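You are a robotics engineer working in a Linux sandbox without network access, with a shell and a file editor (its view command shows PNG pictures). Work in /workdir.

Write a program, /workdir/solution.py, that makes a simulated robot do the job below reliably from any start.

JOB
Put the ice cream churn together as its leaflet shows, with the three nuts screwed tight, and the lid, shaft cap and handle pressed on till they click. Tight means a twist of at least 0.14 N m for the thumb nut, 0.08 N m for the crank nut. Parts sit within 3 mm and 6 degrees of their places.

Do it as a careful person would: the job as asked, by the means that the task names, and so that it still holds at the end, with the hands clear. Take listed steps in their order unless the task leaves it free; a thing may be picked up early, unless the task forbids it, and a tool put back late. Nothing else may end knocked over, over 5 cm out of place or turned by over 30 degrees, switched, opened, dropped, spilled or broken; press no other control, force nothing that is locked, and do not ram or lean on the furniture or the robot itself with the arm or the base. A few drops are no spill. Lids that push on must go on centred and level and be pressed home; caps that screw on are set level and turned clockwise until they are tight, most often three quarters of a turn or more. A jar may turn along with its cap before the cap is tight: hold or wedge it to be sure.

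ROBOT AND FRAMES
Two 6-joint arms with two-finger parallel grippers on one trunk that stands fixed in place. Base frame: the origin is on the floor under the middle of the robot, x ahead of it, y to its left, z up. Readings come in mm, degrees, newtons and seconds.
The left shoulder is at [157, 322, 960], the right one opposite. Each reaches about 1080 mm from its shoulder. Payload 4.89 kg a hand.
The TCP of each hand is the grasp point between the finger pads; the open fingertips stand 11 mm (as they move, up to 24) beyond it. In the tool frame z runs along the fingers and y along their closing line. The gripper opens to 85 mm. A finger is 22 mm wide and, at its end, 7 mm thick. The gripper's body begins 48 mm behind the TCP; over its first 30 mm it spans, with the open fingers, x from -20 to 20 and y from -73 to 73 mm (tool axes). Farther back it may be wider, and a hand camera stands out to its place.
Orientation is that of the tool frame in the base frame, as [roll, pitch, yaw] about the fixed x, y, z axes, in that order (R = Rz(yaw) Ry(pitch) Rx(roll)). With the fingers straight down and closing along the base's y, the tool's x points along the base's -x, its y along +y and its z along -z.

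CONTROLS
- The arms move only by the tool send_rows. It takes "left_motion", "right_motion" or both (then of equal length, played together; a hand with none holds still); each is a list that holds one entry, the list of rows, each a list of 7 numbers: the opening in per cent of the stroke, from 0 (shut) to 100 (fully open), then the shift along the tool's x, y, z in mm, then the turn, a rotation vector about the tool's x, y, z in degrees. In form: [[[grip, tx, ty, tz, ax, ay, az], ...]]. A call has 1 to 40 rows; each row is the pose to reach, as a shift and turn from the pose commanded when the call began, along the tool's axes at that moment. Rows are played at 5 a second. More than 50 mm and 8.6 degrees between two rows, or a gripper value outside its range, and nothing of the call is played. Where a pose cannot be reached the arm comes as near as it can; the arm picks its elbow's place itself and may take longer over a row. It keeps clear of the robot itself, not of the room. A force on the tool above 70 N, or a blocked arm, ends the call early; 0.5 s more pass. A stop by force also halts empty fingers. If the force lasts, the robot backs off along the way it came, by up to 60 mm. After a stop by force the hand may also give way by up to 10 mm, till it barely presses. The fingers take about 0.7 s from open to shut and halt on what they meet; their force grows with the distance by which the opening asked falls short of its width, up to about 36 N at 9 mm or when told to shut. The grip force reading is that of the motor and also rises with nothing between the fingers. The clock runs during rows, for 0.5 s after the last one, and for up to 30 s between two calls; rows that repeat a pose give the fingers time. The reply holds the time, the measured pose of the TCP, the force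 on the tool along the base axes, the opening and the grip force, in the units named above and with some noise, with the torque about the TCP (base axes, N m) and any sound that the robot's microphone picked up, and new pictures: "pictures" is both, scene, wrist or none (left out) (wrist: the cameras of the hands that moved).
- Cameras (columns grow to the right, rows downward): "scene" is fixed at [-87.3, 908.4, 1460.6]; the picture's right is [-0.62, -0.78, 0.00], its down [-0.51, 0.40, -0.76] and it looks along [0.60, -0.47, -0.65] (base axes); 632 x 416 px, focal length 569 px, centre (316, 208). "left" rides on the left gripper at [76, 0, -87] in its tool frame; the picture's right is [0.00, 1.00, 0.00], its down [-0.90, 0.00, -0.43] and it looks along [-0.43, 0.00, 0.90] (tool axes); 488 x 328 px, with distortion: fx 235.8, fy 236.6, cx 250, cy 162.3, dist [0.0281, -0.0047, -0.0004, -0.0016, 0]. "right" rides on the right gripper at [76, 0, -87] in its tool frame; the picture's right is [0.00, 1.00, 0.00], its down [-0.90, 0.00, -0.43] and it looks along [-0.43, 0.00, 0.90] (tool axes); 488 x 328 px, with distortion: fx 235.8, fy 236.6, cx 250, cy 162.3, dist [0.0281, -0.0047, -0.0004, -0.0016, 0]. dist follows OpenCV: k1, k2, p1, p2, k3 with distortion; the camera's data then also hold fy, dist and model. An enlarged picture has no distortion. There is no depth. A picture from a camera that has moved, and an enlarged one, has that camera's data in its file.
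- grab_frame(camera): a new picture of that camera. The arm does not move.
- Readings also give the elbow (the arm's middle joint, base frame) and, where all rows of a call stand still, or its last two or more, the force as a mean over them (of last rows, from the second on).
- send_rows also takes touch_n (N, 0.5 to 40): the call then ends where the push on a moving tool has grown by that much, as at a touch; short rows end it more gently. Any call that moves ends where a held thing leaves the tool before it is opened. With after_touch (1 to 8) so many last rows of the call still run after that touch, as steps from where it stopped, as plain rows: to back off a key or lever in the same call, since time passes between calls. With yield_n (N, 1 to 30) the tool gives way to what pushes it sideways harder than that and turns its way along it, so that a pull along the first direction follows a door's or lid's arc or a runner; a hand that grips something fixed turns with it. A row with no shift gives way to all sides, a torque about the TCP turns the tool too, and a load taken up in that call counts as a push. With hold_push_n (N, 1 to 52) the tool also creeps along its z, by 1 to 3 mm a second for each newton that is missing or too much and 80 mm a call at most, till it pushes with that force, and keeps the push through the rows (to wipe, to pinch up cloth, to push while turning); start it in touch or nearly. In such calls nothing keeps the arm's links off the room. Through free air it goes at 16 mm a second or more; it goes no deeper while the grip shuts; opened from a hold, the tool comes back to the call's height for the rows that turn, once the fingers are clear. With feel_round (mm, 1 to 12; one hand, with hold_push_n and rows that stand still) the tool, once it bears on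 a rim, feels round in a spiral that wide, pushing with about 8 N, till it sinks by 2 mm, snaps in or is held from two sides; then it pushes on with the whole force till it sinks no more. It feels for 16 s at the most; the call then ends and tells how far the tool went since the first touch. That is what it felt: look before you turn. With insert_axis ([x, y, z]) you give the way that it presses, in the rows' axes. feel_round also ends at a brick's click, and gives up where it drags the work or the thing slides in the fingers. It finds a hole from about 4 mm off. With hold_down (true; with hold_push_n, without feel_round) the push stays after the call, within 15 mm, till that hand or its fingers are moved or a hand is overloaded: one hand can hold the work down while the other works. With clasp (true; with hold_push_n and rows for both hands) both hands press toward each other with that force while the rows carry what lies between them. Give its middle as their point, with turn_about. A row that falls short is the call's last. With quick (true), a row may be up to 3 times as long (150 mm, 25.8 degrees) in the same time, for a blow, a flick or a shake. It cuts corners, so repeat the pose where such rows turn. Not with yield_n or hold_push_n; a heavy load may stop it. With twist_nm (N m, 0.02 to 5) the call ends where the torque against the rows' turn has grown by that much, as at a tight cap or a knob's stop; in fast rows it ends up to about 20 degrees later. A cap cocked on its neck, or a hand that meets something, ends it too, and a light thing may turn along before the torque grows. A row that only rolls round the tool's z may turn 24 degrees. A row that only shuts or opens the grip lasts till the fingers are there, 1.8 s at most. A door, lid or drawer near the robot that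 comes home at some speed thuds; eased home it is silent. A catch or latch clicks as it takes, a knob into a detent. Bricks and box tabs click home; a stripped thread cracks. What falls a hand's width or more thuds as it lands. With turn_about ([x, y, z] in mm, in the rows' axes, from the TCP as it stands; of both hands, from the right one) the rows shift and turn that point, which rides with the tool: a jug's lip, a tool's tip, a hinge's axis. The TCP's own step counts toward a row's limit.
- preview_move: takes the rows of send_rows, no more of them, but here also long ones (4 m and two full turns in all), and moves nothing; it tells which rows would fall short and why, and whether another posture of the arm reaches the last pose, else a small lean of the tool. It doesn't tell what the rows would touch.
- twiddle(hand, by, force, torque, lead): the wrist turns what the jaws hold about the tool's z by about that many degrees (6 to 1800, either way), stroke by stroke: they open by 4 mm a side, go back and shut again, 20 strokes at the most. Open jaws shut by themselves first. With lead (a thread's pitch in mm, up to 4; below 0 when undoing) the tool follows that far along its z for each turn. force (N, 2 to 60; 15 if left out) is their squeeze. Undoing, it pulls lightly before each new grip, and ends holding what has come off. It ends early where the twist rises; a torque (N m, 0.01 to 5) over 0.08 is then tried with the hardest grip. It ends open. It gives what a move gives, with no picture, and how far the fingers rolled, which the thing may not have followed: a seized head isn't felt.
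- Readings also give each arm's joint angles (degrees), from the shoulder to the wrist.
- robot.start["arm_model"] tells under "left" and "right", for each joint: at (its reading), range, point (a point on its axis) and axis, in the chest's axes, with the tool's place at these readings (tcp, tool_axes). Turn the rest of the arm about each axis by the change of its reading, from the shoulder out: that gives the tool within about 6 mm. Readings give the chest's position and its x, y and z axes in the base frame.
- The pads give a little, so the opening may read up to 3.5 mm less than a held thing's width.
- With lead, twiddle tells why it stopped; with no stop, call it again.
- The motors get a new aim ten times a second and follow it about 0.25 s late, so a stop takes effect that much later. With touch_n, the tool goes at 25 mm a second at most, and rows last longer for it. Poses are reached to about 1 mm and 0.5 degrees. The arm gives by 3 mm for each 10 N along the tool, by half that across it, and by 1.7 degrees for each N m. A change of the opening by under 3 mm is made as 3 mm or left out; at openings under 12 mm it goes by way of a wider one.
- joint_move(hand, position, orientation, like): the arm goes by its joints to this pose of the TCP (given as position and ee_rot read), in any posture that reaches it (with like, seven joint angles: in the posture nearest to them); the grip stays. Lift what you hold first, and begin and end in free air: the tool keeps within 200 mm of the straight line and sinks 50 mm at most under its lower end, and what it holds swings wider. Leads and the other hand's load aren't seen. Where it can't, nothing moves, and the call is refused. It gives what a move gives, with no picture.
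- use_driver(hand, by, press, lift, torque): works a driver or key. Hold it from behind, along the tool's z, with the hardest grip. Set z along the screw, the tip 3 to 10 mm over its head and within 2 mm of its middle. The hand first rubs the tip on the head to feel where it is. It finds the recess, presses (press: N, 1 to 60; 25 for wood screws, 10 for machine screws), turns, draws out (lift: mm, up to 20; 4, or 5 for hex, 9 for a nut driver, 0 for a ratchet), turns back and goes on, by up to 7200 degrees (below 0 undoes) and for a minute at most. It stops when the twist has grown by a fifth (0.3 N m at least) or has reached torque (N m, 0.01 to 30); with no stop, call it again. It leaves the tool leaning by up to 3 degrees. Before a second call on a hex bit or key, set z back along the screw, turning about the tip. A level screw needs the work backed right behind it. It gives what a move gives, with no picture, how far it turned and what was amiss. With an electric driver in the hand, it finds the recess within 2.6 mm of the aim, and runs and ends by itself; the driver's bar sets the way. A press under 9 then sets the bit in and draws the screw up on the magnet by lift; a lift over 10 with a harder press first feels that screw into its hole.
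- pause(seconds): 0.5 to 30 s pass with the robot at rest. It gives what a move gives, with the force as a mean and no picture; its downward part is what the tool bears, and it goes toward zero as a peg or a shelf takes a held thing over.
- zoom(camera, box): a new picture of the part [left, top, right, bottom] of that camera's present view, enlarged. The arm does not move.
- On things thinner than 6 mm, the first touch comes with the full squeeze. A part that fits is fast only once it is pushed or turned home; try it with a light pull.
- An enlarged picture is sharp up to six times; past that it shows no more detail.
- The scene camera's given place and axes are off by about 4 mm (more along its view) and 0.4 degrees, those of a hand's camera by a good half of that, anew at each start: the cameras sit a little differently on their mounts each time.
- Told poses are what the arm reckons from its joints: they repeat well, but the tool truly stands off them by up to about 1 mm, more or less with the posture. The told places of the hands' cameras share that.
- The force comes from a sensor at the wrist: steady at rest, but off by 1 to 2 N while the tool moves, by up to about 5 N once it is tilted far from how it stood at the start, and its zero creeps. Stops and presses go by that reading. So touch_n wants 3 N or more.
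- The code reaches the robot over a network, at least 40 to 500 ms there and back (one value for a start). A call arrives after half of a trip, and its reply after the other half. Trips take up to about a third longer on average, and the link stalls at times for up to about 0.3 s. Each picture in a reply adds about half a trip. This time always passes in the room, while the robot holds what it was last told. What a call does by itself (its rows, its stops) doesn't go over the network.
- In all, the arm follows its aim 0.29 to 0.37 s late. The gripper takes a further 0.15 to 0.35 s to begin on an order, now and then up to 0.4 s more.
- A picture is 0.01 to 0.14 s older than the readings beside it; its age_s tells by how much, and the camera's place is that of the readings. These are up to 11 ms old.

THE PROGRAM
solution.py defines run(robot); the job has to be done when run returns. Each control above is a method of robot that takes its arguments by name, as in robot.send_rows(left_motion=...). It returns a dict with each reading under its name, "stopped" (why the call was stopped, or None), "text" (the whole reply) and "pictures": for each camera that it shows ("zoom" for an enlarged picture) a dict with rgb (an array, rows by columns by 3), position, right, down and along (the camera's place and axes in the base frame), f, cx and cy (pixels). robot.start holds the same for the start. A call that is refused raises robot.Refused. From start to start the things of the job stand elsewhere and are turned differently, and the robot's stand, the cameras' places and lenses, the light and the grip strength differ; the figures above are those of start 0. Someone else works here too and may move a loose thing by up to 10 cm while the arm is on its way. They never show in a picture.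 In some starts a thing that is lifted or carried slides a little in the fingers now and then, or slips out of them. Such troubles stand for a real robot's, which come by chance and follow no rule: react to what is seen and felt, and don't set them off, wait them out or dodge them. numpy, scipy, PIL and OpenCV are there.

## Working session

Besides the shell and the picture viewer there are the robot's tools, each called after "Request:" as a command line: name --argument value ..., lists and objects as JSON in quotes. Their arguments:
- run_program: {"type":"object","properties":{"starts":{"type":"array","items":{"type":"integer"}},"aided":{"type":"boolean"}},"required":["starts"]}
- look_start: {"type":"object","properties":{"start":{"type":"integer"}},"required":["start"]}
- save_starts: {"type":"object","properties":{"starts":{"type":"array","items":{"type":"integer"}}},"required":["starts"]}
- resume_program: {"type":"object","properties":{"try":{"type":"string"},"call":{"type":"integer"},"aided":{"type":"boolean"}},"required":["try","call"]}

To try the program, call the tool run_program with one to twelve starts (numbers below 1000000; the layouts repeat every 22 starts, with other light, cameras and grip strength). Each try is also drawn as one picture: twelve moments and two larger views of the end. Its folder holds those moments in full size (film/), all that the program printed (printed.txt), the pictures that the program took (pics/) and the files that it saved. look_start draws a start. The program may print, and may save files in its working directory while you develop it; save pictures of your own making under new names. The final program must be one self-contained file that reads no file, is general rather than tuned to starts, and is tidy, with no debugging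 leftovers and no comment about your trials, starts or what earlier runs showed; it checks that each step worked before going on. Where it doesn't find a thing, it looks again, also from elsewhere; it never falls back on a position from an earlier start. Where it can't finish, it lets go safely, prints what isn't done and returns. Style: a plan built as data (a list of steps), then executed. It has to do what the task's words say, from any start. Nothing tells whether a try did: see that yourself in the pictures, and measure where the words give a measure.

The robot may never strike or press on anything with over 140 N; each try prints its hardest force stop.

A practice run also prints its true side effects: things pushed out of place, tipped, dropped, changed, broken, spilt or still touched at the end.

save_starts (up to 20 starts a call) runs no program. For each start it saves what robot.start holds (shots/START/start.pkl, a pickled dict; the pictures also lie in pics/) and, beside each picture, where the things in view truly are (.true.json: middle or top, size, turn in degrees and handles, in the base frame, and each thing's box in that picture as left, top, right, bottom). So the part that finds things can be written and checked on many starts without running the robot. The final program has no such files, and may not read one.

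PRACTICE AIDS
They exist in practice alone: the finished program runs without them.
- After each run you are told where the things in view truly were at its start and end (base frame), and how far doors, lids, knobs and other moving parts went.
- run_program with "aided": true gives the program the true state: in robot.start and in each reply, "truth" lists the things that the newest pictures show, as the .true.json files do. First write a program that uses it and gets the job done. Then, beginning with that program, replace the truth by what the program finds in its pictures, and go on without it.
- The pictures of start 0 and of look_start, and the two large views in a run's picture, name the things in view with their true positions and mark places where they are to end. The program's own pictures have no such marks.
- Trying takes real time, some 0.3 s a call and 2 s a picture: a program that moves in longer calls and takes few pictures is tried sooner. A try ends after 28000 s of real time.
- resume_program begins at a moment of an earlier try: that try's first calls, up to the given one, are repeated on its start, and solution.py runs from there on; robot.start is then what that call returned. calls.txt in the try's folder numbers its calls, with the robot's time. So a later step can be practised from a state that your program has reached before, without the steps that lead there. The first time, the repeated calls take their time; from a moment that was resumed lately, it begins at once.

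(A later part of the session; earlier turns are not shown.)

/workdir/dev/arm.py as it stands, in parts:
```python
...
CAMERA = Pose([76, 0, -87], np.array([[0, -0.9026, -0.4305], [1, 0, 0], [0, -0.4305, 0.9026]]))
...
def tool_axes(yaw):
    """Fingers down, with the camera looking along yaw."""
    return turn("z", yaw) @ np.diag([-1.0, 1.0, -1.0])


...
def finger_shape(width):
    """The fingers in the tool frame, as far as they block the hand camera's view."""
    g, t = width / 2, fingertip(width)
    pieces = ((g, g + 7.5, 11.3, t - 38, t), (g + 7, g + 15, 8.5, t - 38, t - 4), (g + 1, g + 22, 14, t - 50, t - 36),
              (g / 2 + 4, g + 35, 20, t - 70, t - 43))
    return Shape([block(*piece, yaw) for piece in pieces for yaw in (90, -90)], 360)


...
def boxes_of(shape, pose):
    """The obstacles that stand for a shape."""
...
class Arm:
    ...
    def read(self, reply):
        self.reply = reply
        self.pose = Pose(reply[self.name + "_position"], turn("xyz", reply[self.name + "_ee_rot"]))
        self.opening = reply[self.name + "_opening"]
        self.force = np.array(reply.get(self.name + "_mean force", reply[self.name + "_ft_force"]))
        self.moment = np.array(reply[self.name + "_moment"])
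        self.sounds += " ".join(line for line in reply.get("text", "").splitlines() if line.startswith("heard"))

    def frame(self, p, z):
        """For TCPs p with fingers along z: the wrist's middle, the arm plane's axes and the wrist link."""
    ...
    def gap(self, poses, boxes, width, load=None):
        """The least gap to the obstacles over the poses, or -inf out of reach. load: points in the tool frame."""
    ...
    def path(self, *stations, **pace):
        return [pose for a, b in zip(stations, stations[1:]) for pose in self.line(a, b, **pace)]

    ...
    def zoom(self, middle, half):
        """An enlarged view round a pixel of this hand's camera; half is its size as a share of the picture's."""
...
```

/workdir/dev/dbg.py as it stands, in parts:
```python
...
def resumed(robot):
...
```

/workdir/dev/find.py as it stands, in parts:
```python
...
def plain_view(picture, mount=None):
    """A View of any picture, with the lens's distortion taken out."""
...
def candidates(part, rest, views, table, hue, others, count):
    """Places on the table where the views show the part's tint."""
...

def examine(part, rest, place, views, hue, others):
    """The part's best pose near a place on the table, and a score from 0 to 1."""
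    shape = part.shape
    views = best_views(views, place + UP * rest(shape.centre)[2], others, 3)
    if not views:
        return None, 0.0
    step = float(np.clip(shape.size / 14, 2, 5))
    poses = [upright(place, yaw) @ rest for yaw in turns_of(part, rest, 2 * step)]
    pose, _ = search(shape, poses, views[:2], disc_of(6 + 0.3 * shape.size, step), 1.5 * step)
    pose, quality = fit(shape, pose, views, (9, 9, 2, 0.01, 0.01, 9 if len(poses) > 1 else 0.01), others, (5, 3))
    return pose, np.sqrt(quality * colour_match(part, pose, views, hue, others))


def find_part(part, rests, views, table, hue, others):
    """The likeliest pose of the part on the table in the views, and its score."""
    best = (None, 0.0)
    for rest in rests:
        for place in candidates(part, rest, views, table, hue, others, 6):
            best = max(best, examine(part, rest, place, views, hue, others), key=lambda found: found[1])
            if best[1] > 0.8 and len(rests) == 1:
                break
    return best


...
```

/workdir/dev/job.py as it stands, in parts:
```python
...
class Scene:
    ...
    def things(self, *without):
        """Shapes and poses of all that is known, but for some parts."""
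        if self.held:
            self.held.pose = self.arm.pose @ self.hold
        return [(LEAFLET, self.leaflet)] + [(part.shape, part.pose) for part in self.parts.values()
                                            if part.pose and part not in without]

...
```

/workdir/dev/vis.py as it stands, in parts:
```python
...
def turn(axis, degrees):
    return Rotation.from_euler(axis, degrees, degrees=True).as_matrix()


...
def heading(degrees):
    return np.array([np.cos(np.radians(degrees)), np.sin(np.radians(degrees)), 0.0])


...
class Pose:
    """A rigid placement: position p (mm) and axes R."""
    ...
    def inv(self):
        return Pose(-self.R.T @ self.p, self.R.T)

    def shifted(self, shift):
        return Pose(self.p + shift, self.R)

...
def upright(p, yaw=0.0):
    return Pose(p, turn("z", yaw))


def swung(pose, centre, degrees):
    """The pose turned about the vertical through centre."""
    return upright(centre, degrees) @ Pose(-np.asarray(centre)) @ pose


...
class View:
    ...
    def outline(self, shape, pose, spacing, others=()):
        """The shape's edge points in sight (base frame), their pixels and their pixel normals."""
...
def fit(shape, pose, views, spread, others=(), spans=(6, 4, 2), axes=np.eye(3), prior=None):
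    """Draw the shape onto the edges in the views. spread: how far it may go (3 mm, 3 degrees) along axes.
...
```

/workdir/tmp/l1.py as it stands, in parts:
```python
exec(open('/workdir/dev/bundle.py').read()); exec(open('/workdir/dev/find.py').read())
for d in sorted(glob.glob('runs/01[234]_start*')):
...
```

```bash
cd /workdir; grep '^>>' runs/015_start0/moves.txt | grep -v ' pic ' | cut -c1-260
```

```text
>> pick_out tub 0.89 [596.53 284.81 738.85] 65.39
>> pick_out bridge 0.95 [426.63 438.73 740.19] -104.83
>> pick_out lid 0.98 [481.87 710.73 740.26] 0.00
>> pick_out large gear 0.93 [490.86 602.75 740.08] 43.85
>> pick_out small gear 0.86 [521.68 443.07 739.83] 63.20
>> pick_out handle 0.91 [479.02 221.64 748.62] -147.36
>> pick_out first thumb nut 0.97 [582.14 416.78 739.8 ] -0.00
>> pick_out second thumb nut 0.93 [674.62 738.7  739.77] -0.00
>> pick_out canister 0.59 [604.4  534.37 739.75] 0.00
>> pick_out dasher 0.88 [702.9  649.73 739.65] 41.83
>> pick_out shaft cap 0.85 [376.28 713.4  740.16] 0.00
>> pick_out crank 0.90 [432.33 110.75 738.43] -147.49
>> pick_out crank nut 0.80 [558.6  118.38 738.89] 0.00
>> survey [640.07 413.7  739.93] 0.09 [ 72.02 -27.68   0.  ]
>> calibrate 5 [ 0.98 -2.19 -0.59] [-0.15 -0.06  0.01] [595.44 284.95 739.49] 65.28 0.20 0.88
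>> ===== canister call 27 real 56 cpu 10
>> measure canister 0.88 [601.33 532.75 739.38] 0.00 0.00 moved [-3.07 -1.62 -0.37] -0.00 TRUE[602.0, 532.0, 794.0] y4.0 t0 z740.0
>> take canister 71.60 [0.6  0.42 0.89] TRUE[602.0, 532.0, 794.0] y4.0 t0 z740.0
>> hold canister (0.82, array([-0.23,  0.04, -0.34]), array([ 0.03,  0.04, -0.  ])) (0.83, array([-0.36,  0.05, -0.38]), array([ 0.02, -0.04, -0.  ]))
>> measure tub 0.87 [595.54 284.91 739.5 ] 65.22 0.00 moved [ 0.1  -0.04  0.02] -0.05 TRUE[596.0, 285.0, 820.0] y-115.0 t0 z740.0
>> hold canister (0.85, array([-0.05, -0.02, -0.21]), array([-0.  , -0.07, -0.  ])) (0.87, array([-0.14, -0.  , -0.24]), array([-0.01, -0.12, -0.  ]))
>> insert canister 0 0.33 [-0.3 -0.2  1. ] TRUE[596.0, 284.0, 806.0] y-26.0 t0 z752.0
>> measure canister 0.90 [595.1  284.67 751.79] -30.00 0.00 moved [-0.44 -0.24  0.28] 0.00 TRUE[596.0, 284.0, 806.0] y-26.0 t0 z752.0
>> ===== dasher call 47 real 121 cpu 13
>> measure dasher 0.72 [702.6  650.4  738.96] 41.72 0.00 moved [-0.3   0.67 -0.69] -0.11 TRUE[705.0, 643.0, 814.0] y12.0 t0 z740.0
>> take dasher 10.00 [ 0.58 -0.52 -0.55] TRUE[704.0, 644.0, 815.0] y12.0 t0 z740.0
>> hold dasher (0.78, array([-0.21, -0.  , -0.3 ]), array([-0.06,  0.18,  0.33])) (0.76, array([-0.29, -0.02, -0.74]), array([-0.06, -0.02,  0.37]))
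>> measure tub 0.93 [595.49 285.05 739.66] 65.22 0.00 moved [-0.05  0.14  0.16] -0.00 TRUE[596.0, 285.0, 820.0] y-115.0 t0 z740.0
>> measure canister 0.83 [595.07 284.73 751.67] -30.00 0.00 moved [-0.42 -0.32  0.01] 0.00 TRUE[596.0, 284.0, 806.0] y-26.0 t0 z752.0
>> hold dasher (0.79, array([-0.16,  0.29, -0.08]), array([-0.06, -0.06, -0.4 ])) (0.79, array([-0.41,  0.26,  0.04]), array([-0.05, -0.19, -0.3 ]))
>> insert dasher 0 -0.55 [ 0.  -0.4  1.4] TRUE[593.0, 278.0, 831.0] y-15.0 t0 z756.0
>> measure dasher 0.80 [594.31 284.91 756.34] 15.21 0.00 moved [-0.76  0.19  0.66] -0.09 TRUE[593.0, 278.0, 830.0] y-15.0 t0 z756.0
>> ===== lid call 70 real 197 cpu 18
>> measure lid 0.86 [481.53 711.39 739.72] -0.00 0.00 moved [-0.34  0.66 -0.54] -0.00 TRUE[482.0, 711.0, 751.0] y81.0 t0 z740.0
>> take lid 25.70 [-0.1  -0.49 -0.1 ] TRUE[481.0, 712.0, 752.0] y82.0 t0 z740.0
>> hold lid (0.85, array([-0.18,  0.07, -0.1 ]), array([-0.01,  0.04,  0.  ])) (0.85, array([-0.21,  0.07, -0.08]), array([-0.01,  0.03, -0.  ]))
>> measure tub 0.91 [595.73 285.06 739.48] 65.23 0.01 moved [ 0.24  0.01 -0.18] 0.01 TRUE[596.0, 285.0, 820.0] y-115.0 t0 z740.0
>> measure canister 0.83 [595.32 284.74 751.64] -29.99 0.00 moved [0.01 0.   0.14] -0.00 TRUE[596.0, 284.0, 806.0] y-26.0 t0 z752.0
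>> measure dasher 0.84 [594.91 284.9  755.48] 15.18 0.07 moved [-0.4   0.16 -0.01] -0.13 TRUE[593.0, 278.0, 830.0] y-15.0 t0 z756.0
>> hold lid (0.87, array([ 0.06,  0.06, -0.09]), array([-0.05,  0.01,  0.  ])) (0.87, array([ 0.08,  0.06, -0.11]), array([-0.05,  0.03,  0.  ]))
>> insert lid 0 1.47 [-0.3 -0.2  1.5] TRUE[596.0, 285.0, 866.0] y36.0 t0 z854.0
>> press 12 0.10 [-1.3  0.1  7.4]  TRUE[596.0, 285.0, 866.0] y36.0 t0 z854.0
>> press 20 0.30 [-3.7 -0.1 19. ]  TRUE[596.0, 284.0, 865.0] y36.0 t0 z854.0
>> press 28 0.50 [-2.9 -0.8 23.2]  TRUE[596.0, 284.0, 865.0] y37.0 t0 z854.0
>> press 36 1.40 [-3.1  0.2 30.7] heard: snap TRUE[596.0, 284.0, 864.0] y37.0 t0 z853.0
>> measure lid 0.93 [595.13 284.98 852.84] -45.30 0.00 moved [-0.2   0.25  0.2 ] -0.00 TRUE[595.0, 285.0, 864.0] y37.0 t0 z853.0
>> ===== bridge call 98 real 290 cpu 23
>> measure bridge 0.92 [425.68 439.17 739.79] -104.89 0.00 moved [-0.95  0.43 -0.4 ] -0.06 TRUE[426.0, 439.0, 770.0] y-105.0 t0 z740.0
>> take bridge 34.00 [ 0.16 -0.37  0.48] TRUE[425.0, 439.0, 770.0] y-105.0 t0 z740.0
>> hold bridge (0.88, array([0.2 , 0.09, 0.21]), array([-0.03, -0.1 , -0.01])) (0.88, array([0.24, 0.09, 0.22]), array([-0.03, -0.09, -0.01]))
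>> measure tub 0.91 [595.33 285.2  739.53] 65.16 0.01 moved [-0.4   0.14  0.04] -0.07 TRUE[596.0, 285.0, 820.0] y-115.0 t0 z740.0
>> measure dasher 0.00 [594.51 285.02 755.53] 3.12 0.07 moved [ 0.01 -0.02  0.  ] -12.00 TRUE[593.0, 278.0, 830.0] y-14.0 t0 z756.0
>> hold bridge (0.91, array([ 0.03,  0.01, -0.02]), array([ 0.06, -0.03, -0.11])) (0.91, array([ 0.04,  0.01, -0.03]), array([ 0.06, -0.03, -0.12]))
>> insert bridge 0 0.17 [0.6 0.  1.2] TRUE[595.0, 284.0, 908.0] y-115.0 t0 z878.0
>> measure bridge 0.91 [594.38 284.8  877.67] -114.64 0.00 moved [-0.94 -0.39  0.15] 0.02 TRUE[595.0, 284.0, 908.0] y-115.0 t0 z878.0
>> ===== first thumb nut call 121 real 336 cpu 25
>> measure first thumb nut 0.62 [581.98 416.61 739.22] 0.00 0.00 moved [-0.16 -0.17 -0.58] 0.00 TRUE[582.0, 416.0, 747.0] y84.0 t0 z740.0
>> take first thumb nut 20.70 [ 0.29 -0.25 -0.36] TRUE[582.0, 417.0, 747.0] y84.0 t0 z740.0
>> hold first thumb nut (0.71, array([-0.31,  0.02, -0.03]), array([0.01, 0.22, 0.  ])) (0.66, array([-0.51,  0.02,  0.32]), array([-0.  ,  0.35,  0.  ]))
>> measure tub 0.90 [595.72 284.99 739.42] 65.22 0.01 moved [ 0.39 -0.2  -0.11] 0.06 TRUE[596.0, 285.0, 820.0] y-115.0 t0 z740.0
>> hold first thumb nut (0.68, array([-0.05,  0.  ,  0.09]), array([-0.03,  0.07, -0.  ])) (0.66, array([-0.22, -0.01,  0.4 ]), array([0.03, 0.29, 0.  ]))
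>> insert first thumb nut 0 7.73 [0.2 0.5 2.3] TRUE[627.0, 354.0, 902.0] y99.0 t0 z895.0
>> stroke 0 7.24 [0.3 0.1 3.8] [0.03 0.   0.04] None TRUE[627.0, 354.0, 902.0] y-45.0 t0 z895.0 TRUE[596.0, 285.0, 820.0] y-114.0 t0 z740.0
>> stroke 1 6.09 [0.3 0.4 1.1] [-0.04  0.03  0.02] None TRUE[627.0, 354.0, 901.0] y-1.0 t0 z894.0 TRUE[596.0, 285.0, 820.0] y-114.0 t0 z740.0
>> stroke 2 4.94 [0.  0.5 1.2] [-0.02  0.    0.04] None TRUE[627.0, 355.0, 900.0] y29.0 t0 z893.0 TRUE[596.0, 286.0, 820.0] y-114.0 t0 z740.0
>> stroke 3 3.80 [1.2 3.4 1.1] [-0.08  0.    0.02] None TRUE[627.0, 355.0, 899.0] y59.0 t0 z892.0 TRUE[596.0, 286.0, 820.0] y-114.0 t0 z740.0
>> stroke 4 2.65 [2.5 1.9 1.1] [-0.03 -0.1   0.01] None TRUE[627.0, 356.0, 897.0] y89.0 t0 z890.0 TRUE[596.0, 286.0, 820.0] y-114.0 t0 z740.0
>> stroke 5 1.51 [0.7 1.5 1.3] [0.05 0.   0.03] None TRUE[628.0, 356.0, 896.0] y134.0 t0 z889.0 TRUE[596.0, 286.0, 820.0] y-115.0 t0 z740.0
>> stroke 6 0.36 [3.1 3.6 2.2] [ 0.09 -0.02  0.02] None TRUE[627.0, 356.0, 896.0] y179.0 t0 z889.0 TRUE[596.0, 287.0, 820.0] y-114.0 t0 z740.0
>> stroke 7 -0.01 [-2.3 -0.5  2.7] [ 0.06 -0.01 -0.27] stopped in row 7 (left hand): the torque grew by the amount asked; the commanded pose is now the measured one TRUE[626.0, 355.0, 895.0] y92.0 t0 z888.0 TRUE[598.0, 284.0, 820.0] y-111.0 t0 z740.0
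>> ===== tighten first thumb nut call 163 real 554 cpu 27
>> tighten 61.73 [-1.6 -2.2  2.1] [-0.03  0.01  0.1 ] TRUE[626.0, 355.0, 895.0] y91.0 t0 z888.0 TRUE[597.0, 285.0, 820.0] y-112.0 t0 z740.0
>> tighten 58.31 [-1.1 -1.7  0.8] [-0.16  0.01  0.31] TRUE[627.0, 355.0, 895.0] y90.0 t0 z888.0 TRUE[597.0, 285.0, 820.0] y-113.0 t0 z740.0
>> measure first thumb nut 0.38 [626.42 355.35 886.66] 80.50 0.00 moved [-1.14  1.36 -0.37] -0.00 TRUE[627.0, 355.0, 895.0] y90.0 t0 z888.0
>> ===== second thumb nut call 170 real 576 cpu 27
>> measure second thumb nut 0.43 [673.57 739.94 739.58] 0.00 0.00 moved [-1.06  1.25 -0.19] 0.00 TRUE[675.0, 739.0, 747.0] y8.0 t0 z740.0
>> take second thumb nut 20.70 [-0.54  0.28 -0.26] TRUE[674.0, 739.0, 747.0] y8.0 t0 z740.0
>> hold second thumb nut (0.7, array([ 0.17,  0.06, -0.26]), array([-0.02,  0.05,  0.  ])) (0.71, array([ 0.34,  0.05, -0.48]), array([-0.  ,  0.22,  0.  ]))
>> hold second thumb nut (0.73, array([ 0.05, -0.01, -0.08]), array([-0.01,  0.01,  0.  ])) (0.73, array([ 0.1 , -0.01, -0.15]), array([-0.01,  0.06,  0.  ]))
>> measure second thumb nut 0.69 [629.63 653.   739.44] -0.00 0.00 moved [-0.07 -0.68 -0.48] -0.00 TRUE[630.0, 652.0, 747.0] y8.0 t0 z740.0
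>> take second thumb nut 20.70 [-0.17  0.44  0.12] TRUE[630.0, 653.0, 747.0] y8.0 t0 z740.0
>> hold second thumb nut (0.68, array([-0.2,  0. ,  0. ]), array([ 0.  ,  0.13, -0.  ])) (0.68, array([-0.23, -0.  ,  0.14]), array([-0.03,  0.69, -0.  ]))
>> measure tub 0.84 [596.87 285.61 739.61] 67.17 0.01 moved [1.15 0.62 0.2 ] 1.95 TRUE[597.0, 285.0, 820.0] y-113.0 t0 z740.0
>> hold second thumb nut (0.67, array([-0.04, -0.02,  0.11]), array([ 0.01,  0.14, -0.  ])) (0.67, array([ 0.  , -0.  ,  0.13]), array([ 0.03,  0.59, -0.  ]))
>> insert second thumb nut 0 7.62 [ 0.5 -0.1  1.5] TRUE[567.0, 215.0, 902.0] y-41.0 t0 z895.0
>> stroke 0 6.97 [ 0.3 -0.3  3.1] [0.   0.   0.03] None TRUE[567.0, 215.0, 902.0] y129.0 t0 z895.0 TRUE[597.0, 285.0, 820.0] y-113.0 t0 z740.0
>> stroke 1 5.82 [ 0.5 -0.4  0.6] [-0.06  0.1   0.03] None TRUE[567.0, 215.0, 901.0] y165.0 t0 z894.0 TRUE[597.0, 285.0, 820.0] y-113.0 t0 z740.0
>> stroke 2 4.68 [0.  0.1 1. ] [-0.07 -0.04  0.04] None TRUE[567.0, 215.0, 900.0] y-163.0 t0 z893.0 TRUE[597.0, 285.0, 820.0] y-113.0 t0 z740.0
>> stroke 3 3.53 [ 0.3 -0.2  1.6] [-0.08 -0.01  0.03] None TRUE[567.0, 215.0, 898.0] y-133.0 t0 z891.0 TRUE[597.0, 285.0, 820.0] y-113.0 t0 z740.0
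>> stroke 4 3.40 [-0.2  1.1  0.9] [-0.01  0.09 -0.05] stopped in row 4 (left hand): the torque grew by the amount asked; the commanded pose is now the measured one TRUE[531.0, 194.0, 898.0] y98.0 t0 z891.0 TRUE[587.0, 246.0, 820.0] y-137.0 t0 z740.0
>> ===== tighten second thumb nut call 216 real 760 cpu 33
>> tighten 126.03 [-2.  -1.9  1. ] [-0.06  0.19  0.13] TRUE[532.0, 194.0, 899.0] y98.0 t0 z891.0 TRUE[587.0, 246.0, 820.0] y-137.0 t0 z740.0
>> tighten 122.17 [-2.6 -1.2  1.4] [-0.12  0.19  0.12] TRUE[532.0, 195.0, 899.0] y98.0 t0 z892.0 TRUE[587.0, 246.0, 820.0] y-137.0 t0 z740.0
>> tighten 118.26 [-2.8 -1.3  1. ] [-0.09  0.19  0.11] TRUE[533.0, 195.0, 899.0] y98.0 t1 z892.0 TRUE[587.0, 246.0, 820.0] y-137.0 t1 z740.0
>> tighten 114.25 [-3.7 -0.8  1.3] [-0.13  0.14  0.08] TRUE[533.0, 195.0, 900.0] y98.0 t1 z892.0 TRUE[588.0, 246.0, 821.0] y-137.0 t1 z739.0
>> tighten 110.12 [-3.  -2.2  2.5] [-0.19  0.28  0.09] TRUE[533.0, 195.0, 899.0] y98.0 t1 z892.0 TRUE[588.0, 246.0, 820.0] y-137.0 t1 z740.0
>> tighten 106.34 [-4.7 -1.5  2.7] [-0.12  0.17  0.13] TRUE[533.0, 195.0, 900.0] y98.0 t1 z892.0 TRUE[588.0, 247.0, 821.0] y-137.0 t1 z739.0
>> tighten 102.24 [-5.9 -0.3  4.3] [-0.06  0.35  0.16] TRUE[534.0, 196.0, 900.0] y98.0 t1 z893.0 TRUE[588.0, 247.0, 821.0] y-137.0 t1 z739.0
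>> tighten 98.23 [-5.7 -1.1  3.2] [-0.03  0.22  0.12] TRUE[534.0, 196.0, 900.0] y98.0 t1 z893.0 TRUE[588.0, 247.0, 821.0] y-137.0 t1 z739.0
>> tighten 94.18 [-5.4 -0.9  2. ] [-0.07  0.28  0.11] TRUE[535.0, 195.0, 900.0] y98.0 t1 z893.0 TRUE[588.0, 247.0, 821.0] y-136.0 t1 z739.0
>> tighten 90.11 [-5.9 -0.7  3.2] [0.18 0.24 0.07] TRUE[535.0, 196.0, 901.0] y98.0 t1 z894.0 TRUE[589.0, 247.0, 821.0] y-136.0 t1 z739.0
>> tighten 86.12 [-6.5 -1.7  4.1] [-0.02  0.33  0.13] TRUE[535.0, 195.0, 901.0] y99.0 t1 z893.0 TRUE[589.0, 247.0, 821.0] y-136.0 t1 z739.0
>> tighten 82.15 [-5.8 -0.7  2.9] [0.12 0.24 0.12] TRUE[536.0, 195.0, 901.0] y99.0 t2 z894.0 TRUE[589.0, 247.0, 821.0] y-136.0 t2 z739.0
>> measure second thumb nut 0.16 [566.41 214.62 887.3 ] 13.70 0.00 moved [-0.97 -0.93  0.1 ] 0.00 TRUE[533.0, 192.0, 898.0] y99.0 t0 z891.0
>> ===== large gear call 243 real 857 cpu 33
>> measure large gear 0.80 [490.18 603.42 739.43] 43.87 0.00 moved [-0.68  0.67 -0.65] 0.02 TRUE[491.0, 603.0, 745.0] y-76.0 t0 z740.0
>> take large gear 48.80 [0.04 0.54 0.31] TRUE[491.0, 603.0, 745.0] y-76.0 t0 z740.0
>> hold large gear (0.73, array([ 0.07,  0.04, -0.25]), array([0.08, 0.09, 0.04])) (0.73, array([ 0.09,  0.04, -0.27]), array([0.08, 0.1 , 0.04]))
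>> measure tub 0.14 [596.78 280.33 739.51] 73.27 0.01 moved [-0.09 -5.29 -0.1 ] 6.09 TRUE[588.0, 245.0, 820.0] y-136.0 t0 z740.0
>> pick_out tub 0.26 [528.27  -2.02 739.92] 119.51
>> pick_out tub 0.23 [360.65  12.33 738.79] 152.85
>> pick_out tub 0.27 [304.78 183.57 740.23] 98.55
```

```bash
cd /workdir; awk '/insert first thumb/,/second thumb nut call/' runs/015_start0/moves.txt | grep '^#' | cut -c1-240; echo; awk '/insert second thumb/,/tighten second/' runs/015_start0/moves.txt | grep '^#'| cut -c1-240; echo; grep -v ' pic ' runs/015_start4/moves.txt | awk '/dasher call/,0' | cut -c1-220 | head -42
```

```text
# 140 t 253.3 l 1  p [627.2 354.5 922.2] r -22 e [-0.3  0.5  1. ] [ 0.  -0.1  0.2] F [1.8 2.6 3.4] M [-0.03  0.01  0.04] w 0.0 19.6 
# 141 t 255.8 l 7 {'twist_nm': 0.098, 'quick': True} p [627.1 354.8 921.7] r -165 e [-0.1 -0.1  1. ] [ 0.1  0.  -0.1] F [0.3 0.1 3.8] M [0.03 0.   0.04] w 0.0 19.6 
# 143 t 262.1 l 19 {'quick': True} p [627.5 354.7 920.7] r 165 e [ 0.1 -0.3  0. ] [-0.2  0.1  0.1] F [-0.3 -0.5  1.2] M [-0.05 -0.06  0.  ] w 0 20.7 
# 144 t 267.0 l 15 {'twist_nm': 0.098, 'quick': True} p [626.5 354.5 919.7] r -165 e [-0.7 -0.4  0.1] [ 0.1 -0.2 -0. ] F [0.3 0.4 1.1] M [-0.04  0.03  0.02] w 0 19.2 
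# 146 t 273.2 l 19 {'quick': True} p [627.2 354.8 919.9] r 165 e [-0.2 -0.2  0.3] [ 0.1 -0.  -0. ] F [-0.1 -0.5  1.4] M [-0.11  0.05 -0.01] w 0 20.7 
# 147 t 278.1 l 15 {'twist_nm': 0.098, 'quick': True} p [627.2 355.  918.8] r -165 e [0.  0.1 0.4] [ 0.1 -0.1 -0.1] F [0.  0.5 1.2] M [-0.02  0.    0.04] w 0 20.7 
# 149 t 284.3 l 19 {'quick': True} p [627.4 354.9 919. ] r 165 e [-0.  -0.1  0.6] [-0. -0. -0.] F [0.  0.4 0.7] M [-0.07  0.02  0.01] w 0 20.7 
# 150 t 289.1 l 15 {'twist_nm': 0.098, 'quick': True} p [627.4 355.4 917.9] r -165 e [0.2 0.5 0.6] [ 0.1 -0.2 -0.1] F [1.2 3.4 1.1] M [-0.08  0.    0.02] w 0 20.7 
# 152 t 295.4 l 19 {'quick': True} p [627.6 355.3 917.8] r 165 e [0.2 0.3 0.5] [-0.1 -0.1 -0. ] F [0.5 0.6 0.9] M [0.02 0.06 0.02] w 0 19.2 
# 153 t 299.4 l 15 {'twist_nm': 0.098, 'quick': True} p [627.5 356.1 916.5] r -165 e [0.3 1.2 0.4] [ 0.1 -0.3 -0.2] F [2.5 1.9 1.1] M [-0.03 -0.1   0.01] w 0 19.2 
# 155 t 305.6 l 19 {'quick': True} p [627.6 356.  916.3] r 165 e [0.2 1.  0.2] [-0.   0.1 -0.1] F [0.7 1.4 0.8] M [0.08 0.07 0.02] w 0 20.7 
# 156 t 309.6 l 15 {'twist_nm': 0.098, 'quick': True} p [627.3 355.6 915. ] r -165 e [0.1 0.7 0. ] [ 0.1 -0.1 -0. ] F [0.7 1.5 1.3] M [0.05 0.   0.03] w 0 19.2 
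# 158 t 315.6 l 19 {'quick': True} p [627.7 356.1 915.3] r 165 e [0.3 1.1 0.3] [-0.1  0.  -0. ] F [0.6 1.6 1.1] M [-0.01  0.06  0.01] w 0 20.7 
# 159 t 320.2 l 16 {'twist_nm': 0.098, 'quick': True} p [627.8 356.5 914.6] r -165 e [0.6 1.6 0.8] [ 0.1 -0.1  0.4] F [3.1 3.6 2.2] M [ 0.09 -0.02  0.02] w 0 19.6 
# 161 t 327.3 l 19 {'quick': True} p [627.4 356.7 913.7] r 165 e [-0.   1.7 -0.1] [-0.   0.1  0.2] F [0.4 1.6 0.7] M [ 0.12 -0.02 -0.02] w 0 20.7 
# 162 t 329.4 l 16 {'twist_nm': 0.098, 'quick': True} p [627.4 354.  913.4] r 59 e [0. 0. 0.] [0. 0. 0.] F [-2.3 -0.5  2.7] M [ 0.06 -0.01 -0.27] w 0 19.6 stopped in row 7 (left hand): the torque grew by the amount asked; the commanded pose
# 164 t 331.6 l 3  p [626.  354.2 913.3] r 62 e [-1.4  0.2 -0.1] [ 0.1 -0.   6.5] F [-1.6 -2.2  2.1] M [-0.03  0.01  0.1 ] w 0 19.6 
# 166 t 333.7 l 3  p [626.3 354.4 913.3] r 58 e [-1.   0.4 -0.1] [ 0.1 -0.   7.1] F [-1.1 -1.7  0.8] M [-0.16  0.01  0.31] w 0 19.6 
# 168 t 336.2 l 2  p [627.2 355.2 913.2] r 58 e [-0.1  1.2 -0.2] [ 0.1 -0.   6.5] F [-0.1 -0.8  0.3] M [0.   0.05 0.  ] w 29.5 29.6 
# 169 t 337.6 l 2  p [626.3 354.9 953.1] r 58 e [-1.1  1.  -0.3] [ 0.  -0.1  6.5] F [ 0.6 -0.2  0.4] M [ 0.01  0.08 -0.01] w 29.5 29.6 

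# 202 t 398.6 l 1  p [566.5 215.3 922.8] r 23 e [-0.2 -0.1  1.1] [-0.2  0.  -0.1] F [-2.  -2.3  3.9] M [0.05 0.12 0.04] w 0.0 20.4 
# 203 t 401.4 l 9 {'twist_nm': 0.098, 'quick': True} p [568.1 215.8 922. ] r -165 e [0.6 0.6 0.9] [-0.4 -0.1  0.1] F [ 0.3 -0.3  3.1] M [0.   0.   0.03] w 0.0 20.4 
# 205 t 407.6 l 19 {'quick': True} p [568.  215.2 920.8] r 165 e [ 0.6  0.2 -0.3] [-0.2 -0.2  0.2] F [-0.2  0.2  1.3] M [-0.04 -0.05  0.02] w 0 19.6 
# 206 t 411.9 l 16 {'twist_nm': 0.098, 'quick': True} p [568.3 215.4 919.5] r -165 e [ 0.8  0.2 -0.4] [-0.1  0.   0.1] F [ 0.5 -0.4  0.6] M [-0.06  0.1   0.03] w 0 19.6 
# 208 t 418.2 l 19 {'quick': True} p [567.9 215.2 919.5] r 165 e [ 0.5  0.2 -0.4] [-0.3  0.   0.1] F [0.1 0.8 1. ] M [-0.14 -0.02  0.01] w 0 20.7 
# 209 t 422.9 l 16 {'twist_nm': 0.098, 'quick': True} p [567.8 215.5 918.7] r -165 e [ 0.3  0.3 -0.1] [-0.1  0.2  0.3] F [0.  0.1 1. ] M [-0.07 -0.04  0.04] w 0 20.7 
# 211 t 428.9 l 19 {'quick': True} p [567.8 215.2 918.8] r 165 e [0.4 0.2 0. ] [-0.1 -0.   0.3] F [0.8 0.6 1. ] M [-0.08  0.06  0.01] w 0 20.7 
# 212 t 433.6 l 16 {'twist_nm': 0.098, 'quick': True} p [568.2 215.7 917.6] r -165 e [ 0.7  0.5 -0. ] [-0.1 -0.1  0.1] F [ 0.3 -0.2  1.6] M [-0.08 -0.01  0.03] w 0 20.7 
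# 214 t 440.0 l 19 {'quick': True} p [569.4 217.4 918.4] r 166 e [2.  2.4 0.8] [ 1.5 -0.6  0.3] F [3.1 5.5 2.2] M [ 0.83 -0.26 -0.08] w 0 9.2 
# 215 t 441.6 l 16 {'twist_nm': 0.098, 'quick': True} p [565.6 213.5 917.3] r 129 e [0. 0. 0.] [0. 0. 0.] F [-0.2  1.1  0.9] M [-0.01  0.09 -0.05] w 0 8.8 stopped in row 4 (left hand): the torque grew by the amount asked; the commanded pose

>> ===== dasher call 60 real 158 cpu 16
# 61 t 111.5 l 2  p [648.6   4.2 895.7] r -6 e [-0.1  0.  -0.3] [-0.   0.1  0. ] F [-0.2 -0.  -1.2] M [ 0.03 -0.02  0.  ] w 28 28.4 
# 62 t 113.8 l 7 {'quick': True} p [823.6 107.3 929.2] r 0 e [ 0.3  0.8 -1.6] [0.  0.2 0. ] F [ 0.1 -0.3 -0.1] M [0.07 0.   0.04] w 28 28.4 
# 64 t 115.6 l 2 {'quick': True} p [759.3 120.1 931.1] r 0 e [-0.6 -0.6  0.3] [0.  0.1 0. ] F [ 0.2 -0.6 -0.7] M [0.08 0.04 0.01] w 28 28.4 
>> measure dasher 0.68 [760.4  120.93 738.01] 18.12 0.00 moved [ 0.5   0.22 -1.89] 0.75 TRUE[768.0, 123.0, 814.0] y108.0 t0 z740.0
# 66 t 120.0 l 12 {'touch_n': 5} p [760.5 120.9 873.6] r 1 e [ 0.1 -0.  -0.3] [ 0.   0.1 -0.2] F [0.4 0.1 0.4] M [0.   0.08 0.02] w 28 28.4 
# 67 t 121.9 l 2  p [760.5 120.9 873.8] r 1 e [ 0.1 -0.  -0.1] [ 0.   0.1 -0.2] F [0.4 0.  0.4] M [0.   0.04 0.01] w 0 10.0 
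>> take dasher 10.00 [-0.14  0.01 -0.11] TRUE[768.0, 123.0, 815.0] y108.0 t0 z740.0
# 68 t 123.4 l 3  p [760.6 120.8 899.4] r 1 e [ 0.2 -0.1  0.5] [ 0.   0.2 -0.2] F [-0.2 -0.1 -0.8] M [ 0.03 -0.01  0.01] w 0.0 10.0 
>> hold dasher (0.67, array([-0.44, -0.05, -0.1 ]), array([-0.04,  0.2 , -0.29])) (0.7, array([-1.49, -0.23,  1.28]), array([0.04, 0.03, 0.33]))
# 70 t 127.2 l 10 {'quick': True} p [ 695.5  -23.  1040.4] r -5 e [ 0.3 -0.4 -0.1] [-0.  -0.1  0.1] F [ 0.2  0.1 -0.6] M [0.   0.02 0.04] w 0.0 9.6 
# 73 t 129.5 l 3 {'quick': True} p [ 647.8    6.1 1015.8] r -6 e [-0.1  0.8  0.4] [-0.  -0.1  0.1] F [ 0.1 -0.5 -0.1] M [0.09 0.01 0.02] w 0.0 9.6 
>> measure tub 0.90 [648.29   4.84 737.28] 137.74 0.00 moved [-0.22  0.12 -0.46] -0.08 TRUE[649.0, 5.0, 820.0] y138.0 t0 z740.0
>> measure canister 0.80 [647.72   4.46 749.3 ] -15.48 0.00 moved [-0.56 -0.39  0.01] 0.00 TRUE[649.0, 4.0, 806.0] y-151.0 t0 z752.0
>> hold dasher (0.71, array([-0.01, -0.07,  0.3 ]), array([ 0.03, -0.44, -2.58])) (0.74, array([-0.89, -0.05,  2.59]), array([ 0.05, -0.4 , -2.47]))
# 77 t 133.2 l 2  p [ 647.3    4.  1003.8] r -9 e [-0.7 -0.5 -0.5] [-0.1  0.  -0.1] F [0.  0.2 0. ] M [-0.02  0.01  0.01] w 0.0 9.6 
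# 78 t 134.2 l 1  p [648.7   4.5 997.7] r -9 e [0.7 0.  0.4] [-0.1  0.  -0. ] F [ 0.  -0.4  0. ] M [ 0.08 -0.02  0.  ] w 0.0 9.6 
# 79 t 136.5 l 7 {'touch_n': 4.0} p [647.7   4.7 987.1] r -9 e [-0.3  0.2 -0.2] [-0.1  0.  -0. ] F [-0.2  0.  -0.1] M [ 0.03 -0.02  0.  ] w 0.0 9.6 
# 80 t 145.2 l 39 {'touch_n': 4.0} p [647.3   5.2 892.6] r -9 e [-0.7  0.7 -0. ] [-0.  -0.  -0.1] F [0.6 0.1 0.4] M [-0.01  0.06  0.02] w 0.0 9.6 stopped in row 39 (left hand): touch
>> insert dasher 0 3.31 [0.6 0.1 0.4] TRUE[655.0, 5.0, 831.0] y90.0 t0 z756.0
# 81 t 146.5 l 2  p [648.8   5.7 893.5] r -9 e [-0.4  1.2 -0.6] [-0.1  0.  -0.1] F [ 0.  -0.3 -0.6] M [ 0.03 -0.01  0.  ] w 0.0 9.6 
# 82 t 148.0 l 3 {'touch_n': 4.0} p [648.8   5.4 892.5] r -9 e [-0.4  0.9 -0.1] [-0. -0. -0.] F [-0.3 -0.2  0.2] M [ 0.03 -0.05  0.  ] w 0.0 9.6 stopped in row 3 (left hand): touch
>> insert dasher 1 3.21 [-0.3 -0.2  0.2] TRUE[657.0, 5.0, 831.0] y90.0 t0 z756.0
# 83 t 149.3 l 2  p [647.8   6.  894.1] r -9 e [-0.8  0.5  0.1] [-0.1  0.  -0. ] F [ 0.   0.1 -0.9] M [0.01 0.01 0.  ] w 0.0 9.6 
# 84 t 150.7 l 3 {'touch_n': 4.0} p [648.    6.4 892.7] r -9 e [-0.6  0.9  0. ] [-0.1  0.  -0. ] F [ 0.1 -0.3  0.3] M [ 0.01  0.04 -0.01] w 0.0 9.6 stopped in row 3 (left hand): touch
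>> insert dasher 2 3.41 [ 0.1 -0.3  0.3] TRUE[656.0, 6.0, 831.0] y90.0 t0 z756.0
# 85 t 152.1 l 2  p [647.5   6.3 894. ] r -9 e [ 0.1  0.8 -0.2] [ 0.4  0.2 -0. ] F [ 0.8 -1.1 -0.6] M [-0.13  0.01  0.  ] w 0.0 9.6 
# 86 t 153.5 l 3 {'touch_n': 4.0} p [647.6   6.2 892.7] r -9 e [0.2 0.7 0. ] [ 0.3  0.1 -0. ] F [ 0.3 -0.2  0.6] M [0.   0.03 0.  ] w 0.0 9.6 stopped in row 3 (left hand): touch
>> insert dasher 3 3.41 [ 0.3 -0.2  0.6] TRUE[655.0, 6.0, 831.0] y90.0 t0 z756.0
# 87 t 154.8 l 2  p [647.1   5.2 893.6] r -9 e [ 0.3  0.7 -0.6] [ 0.2  0.2 -0. ] F [ 0.  -0.1 -0.2] M [0.02 0.02 0.01] w 0.0 9.6 
# 88 t 156.3 l 3 {'touch_n': 4.0} p [646.4   5.1 892.4] r -9 e [-0.4  0.6 -0.1] [ 0.2  0.1 -0. ] F [ 0.4  0.  -0.2] M [-0.04 -0.01  0.02] w 0.0 9.6 stopped in row 3 (left hand): touch
>> insert dasher 4 3.11 [ 0.4  0.  -0.2] TRUE[654.0, 6.0, 831.0] y90.0 t0 z756.0
# 89 t 157.6 l 2  p [647.1   4.2 893.4] r -8 e [-0.3  0.8 -0.5] [ 0.4  0.2 -0. ] F [ 0.  -0.2 -0.7] M [0.02 0.02 0.  ] w 0.0 9.6 
# 90 t 159.1 l 3 {'touch_n': 4.0} p [647.    4.  892.5] r -8 e [-0.4  0.6  0.1] [ 0.3  0.1 -0. ] F [ 0.3 -0.1  0.2] M [0.04 0.04 0.  ] w 0.0 9.6 stopped in row 3 (left hand): touch
>> insert dasher 5 3.21 [ 0.3 -0.1  0.2] TRUE[655.0, 4.0, 831.0] y90.0 t0 z756.0
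# 91 t 160.4 l 2  p [648.1   3.8 894.1] r -8 e [-0.5  0.4  0.1] [ 0.3  0.2 -0. ] F [ 0.2 -0.2 -0.8] M [ 0.01  0.04 -0.01] w 0.0 9.6 
# 92 t 161.9 l 3 {'touch_n': 4.0} p [648.3   4.  892.5] r -8 e [-0.3  0.6 -0. ] [ 0.3  0.1 -0. ] F [ 0.3 -0.2  0. ] M [ 0.03  0.02 -0.01] w 0.0 9.6 stopped in row 3 (left hand): touch
>> insert dasher 6 3.21 [ 0.3 -0.2  0. ] TRUE[656.0, 4.0, 831.0] y90.0 t0 z756.0
# 93 t 163.1 l 2  p [649.8   5.4 894.1] r -9 e [-0.6  0.9  0.1] [ 0.3  0.2 -0. ] F [-0.1 -0.3 -1. ] M [ 0.07 -0.03  0.  ] w 0.0 9.6 
# 94 t 164.7 l 3 {'touch_n': 4.0} p [650.    5.5 892.6] r -9 e [-0.4  1.   0.1] [ 0.2  0.2 -0. ] F [-0.1  0.2 -0.1] M [-0.03 -0.01  0.01] w 0.0 9.6 stopped in row 3 (left hand): touch
>> insert dasher 7 3.31 [-0.1  0.2 -0.1] TRUE[657.0, 5.0, 831.0] y90.0 t0 z756.0
# 95 t 166.0 l 2  p [649.2   6.7 894.2] r -9 e [0.  0.2 0.1] [ 0.2  0.2 -0. ] F [-0.2 -0.2 -1.1] M [ 0.02 -0.02  0.  ] w 0.0 9.6 
```

View /workdir/runs/015_start0/film.png

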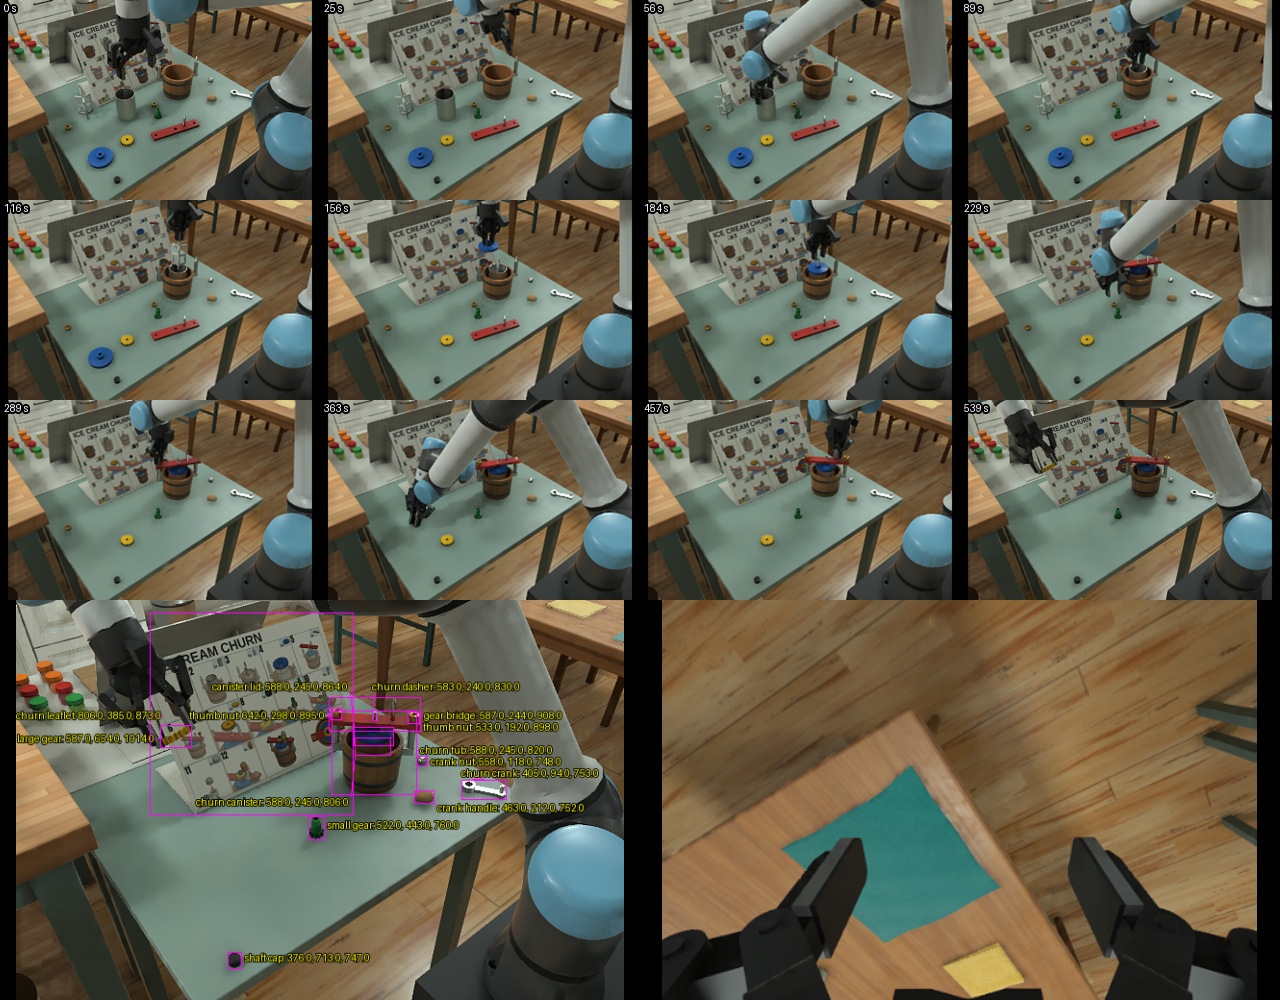

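```bash
cd /workdir; python3 - <<'EOF'
import re
def sub(f,a,b,n=1):
    s=open(f).read(); assert s.count(a)>=1,(f,a); open(f,'w').write(s.replace(a,b) if n==0 else s.replace(a,b,n))
sub('dev/find.py','''def examine(part, rest, place, views, hue, others):
    """The part's best pose near a place on the table, and a score from 0 to 1."""''','''def examine(part, rest, place, views, hue, others, riders):
    """The part's best pose near a place on the table, and a score from 0 to 1. riders: things in the part's frame."""''')
sub('dev/find.py','''    pose, quality = fit(shape, pose, views, (9, 9, 2, 0.01, 0.01, 9 if len(poses) > 1 else 0.01), others, (5, 3))
''','''    others = others + [(rider, pose @ seat) for rider, seat in riders]
    pose, quality = fit(shape, pose, views, (9, 9, 2, 0.01, 0.01, 9 if len(poses) > 1 else 0.01), others, (5, 3))
''')
sub('dev/find.py','def find_part(part, rests, views, table, hue, others):','def find_part(part, rests, views, table, hue, others, riders=()):')
sub('dev/find.py','examine(part, rest, place, views, hue, others), key','examine(part, rest, place, views, hue, others, riders), key')
EOF
cat > dev/tools.py <<'EOF'
import json,glob,sys,pickle,time,os,base64
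from PIL import Image
os.makedirs('/workdir/tmp/cwd',exist_ok=True); os.chdir('/workdir/tmp/cwd'); open('moves.txt','w')
for _f in ('vis','parts','find','arm','dbg','job'): exec(compile(open(f'/workdir/dev/{_f}.py').read(),_f,'exec'))
def note(*a): print('>>',*map(_f_,a))
_f_=lambda v: f'{v:.2f}' if isinstance(v,(float,np.floating)) else str(v)
def load(path,mount=None,opening=None):
    p=json.load(open(path[:-4]+'.json')); p['rgb']=np.array(Image.open(path).convert('RGB')); v=plain_view(p,mount); v.tool=v.told@CAMERA.inv()
    if opening is not None: v.blockers=[(finger_shape(opening),v.tool)]
    return v
def draw(view,items,k=1,others=()):
    im=cv2.resize(view.rgb,None,fx=k,fy=k,interpolation=cv2.INTER_CUBIC)
    for shape,pose in items:
        _,px,_=view.outline(shape,pose,5,others)
        for u,v in px: cv2.circle(im,(int((u+.5)*k),int((v+.5)*k)),1 if k>1 else 0,(255,0,255),-1)
    return im
def sheet(ims,cols,out='/workdir/tmp/a.png',rot=True):
    ims=[np.ascontiguousarray(i[::-1,::-1]) if rot else i for i in ims]
    h=max(i.shape[0] for i in ims); w=max(i.shape[1] for i in ims)
    ims=[np.pad(i,((0,h-i.shape[0]),(0,w-i.shape[1]),(0,0))) for i in ims]
    while len(ims)%cols: ims.append(ims[0]*0)
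    Image.fromarray(np.vstack([np.hstack(ims[i:i+cols]) for i in range(0,len(ims),cols)])).save(out)
NAME={'churn tub':'tub','churn canister':'canister','churn dasher':'dasher','gear bridge':'bridge','churn crank':'crank','canister lid':'lid','crank handle':'handle'}
def truth_pose(t):
    n=NAME.get(t['name'],t['name']); p=np.array(t['centre'][:2]+[740.]); a=t['yaw']
    if n=='dasher': a-=90; p-=7.2*heading(a)
    if n=='crank': p-=31*heading(a)
    if n=='small gear': a+=90
    if n=='handle': return n,Pose(np.array(t['centre'])+[0,0,.4],turn('z',a-102)@turn('y',82))@Pose([0,0,-18.5])
    return n,upright(p,a)
class Dummy: start=None
def state(path):
    global RESUME
    RESUME=base64.b64encode(open('/workdir/runs/'+path,'rb').read()); return resumed(Dummy())
def pics(run): return sorted(glob.glob(f'/workdir/runs/{run}/pics/*zoom.png'))
EOF
cat > tmp/t1.py <<'EOF'
exec(open('/workdir/dev/tools.py').read())
s=state('015_start0/state_170.pkl')
for z in (920,918.8,917.6,916):
    for w in (20.5,27.5):
        print(z,w,min(s.arm.gap([Pose([567.8,215.3,z],tool_axes(a))],boxes_of(s.parts['bridge'].shape,swung(s.parts['bridge'].pose,s.tub.pose.p,2).shifted([1.5,.6,0])),w) for a in range(0,170,5)))
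s=state('015_start0/state_243.pkl')
F=pics('015_start0'); print(len(F))
V=[load(f,s.arm.mount,48) for f in F[-28:]]
riders=[(r.shape,s.tub.pose.inv()@r.pose) for r in s.riders(s.tub)]
others=s.things(s.tub,*s.riders(s.tub),s.parts['large gear'])
for a,b in ((0,4),(4,16),(16,28)):
    print([p.round() for p in candidates(s.tub,s.tub.rests[0],V[a:b],s.table,s.hue,others,6)])
    p,q=find_part(s.tub,s.tub.rests,V[a:b],s.table,s.hue,others,riders); print(p.p,p.yaw,q)
sheet([v.rgb for v in V[:16]],4)
EOF
python3 tmp/t1.py; python3 -c "
from PIL import Image; i=Image.open('/workdir/tmp/a.png'); i.resize((i.width*2//3,i.height*2//3)).save('/workdir/tmp/a.png')"
```

```text
920 20.5 4.968994222361465
920 27.5 4.718898123521118
918.8 20.5 3.8384712159120884
918.8 27.5 3.5194407071296308
917.6 20.5 2.724612789275648
917.6 27.5 2.320122979449124
916 20.5 1.277012829045713
916 27.5 0.7213624726166232
131
[array([504.,  28., 740.]), array([336.,  28., 740.]), array([597.,  29., 740.]), array([420.,  67., 740.]), array([335., 340., 740.]), array([335., 433., 740.])]
[528.16  -1.77 739.98] 119.41673496904328 0.28987722210972106
[array([336.,  28., 740.]), array([334., 796., 740.]), array([600.,  29., 740.]), array([699.,  74., 740.]), array([429.,  28., 740.]), array([427., 796., 740.])]
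[360.36  12.08 739.61] 153.6295493779732 0.2608163443460563
[array([591.,  29., 740.]), array([334., 796., 740.]), array([335., 208., 740.]), array([335., 703., 740.]), array([335., 610., 740.]), array([335., 301., 740.])]
[304.86 183.46 740.24] 98.67248483083223 0.21330153697365756
```

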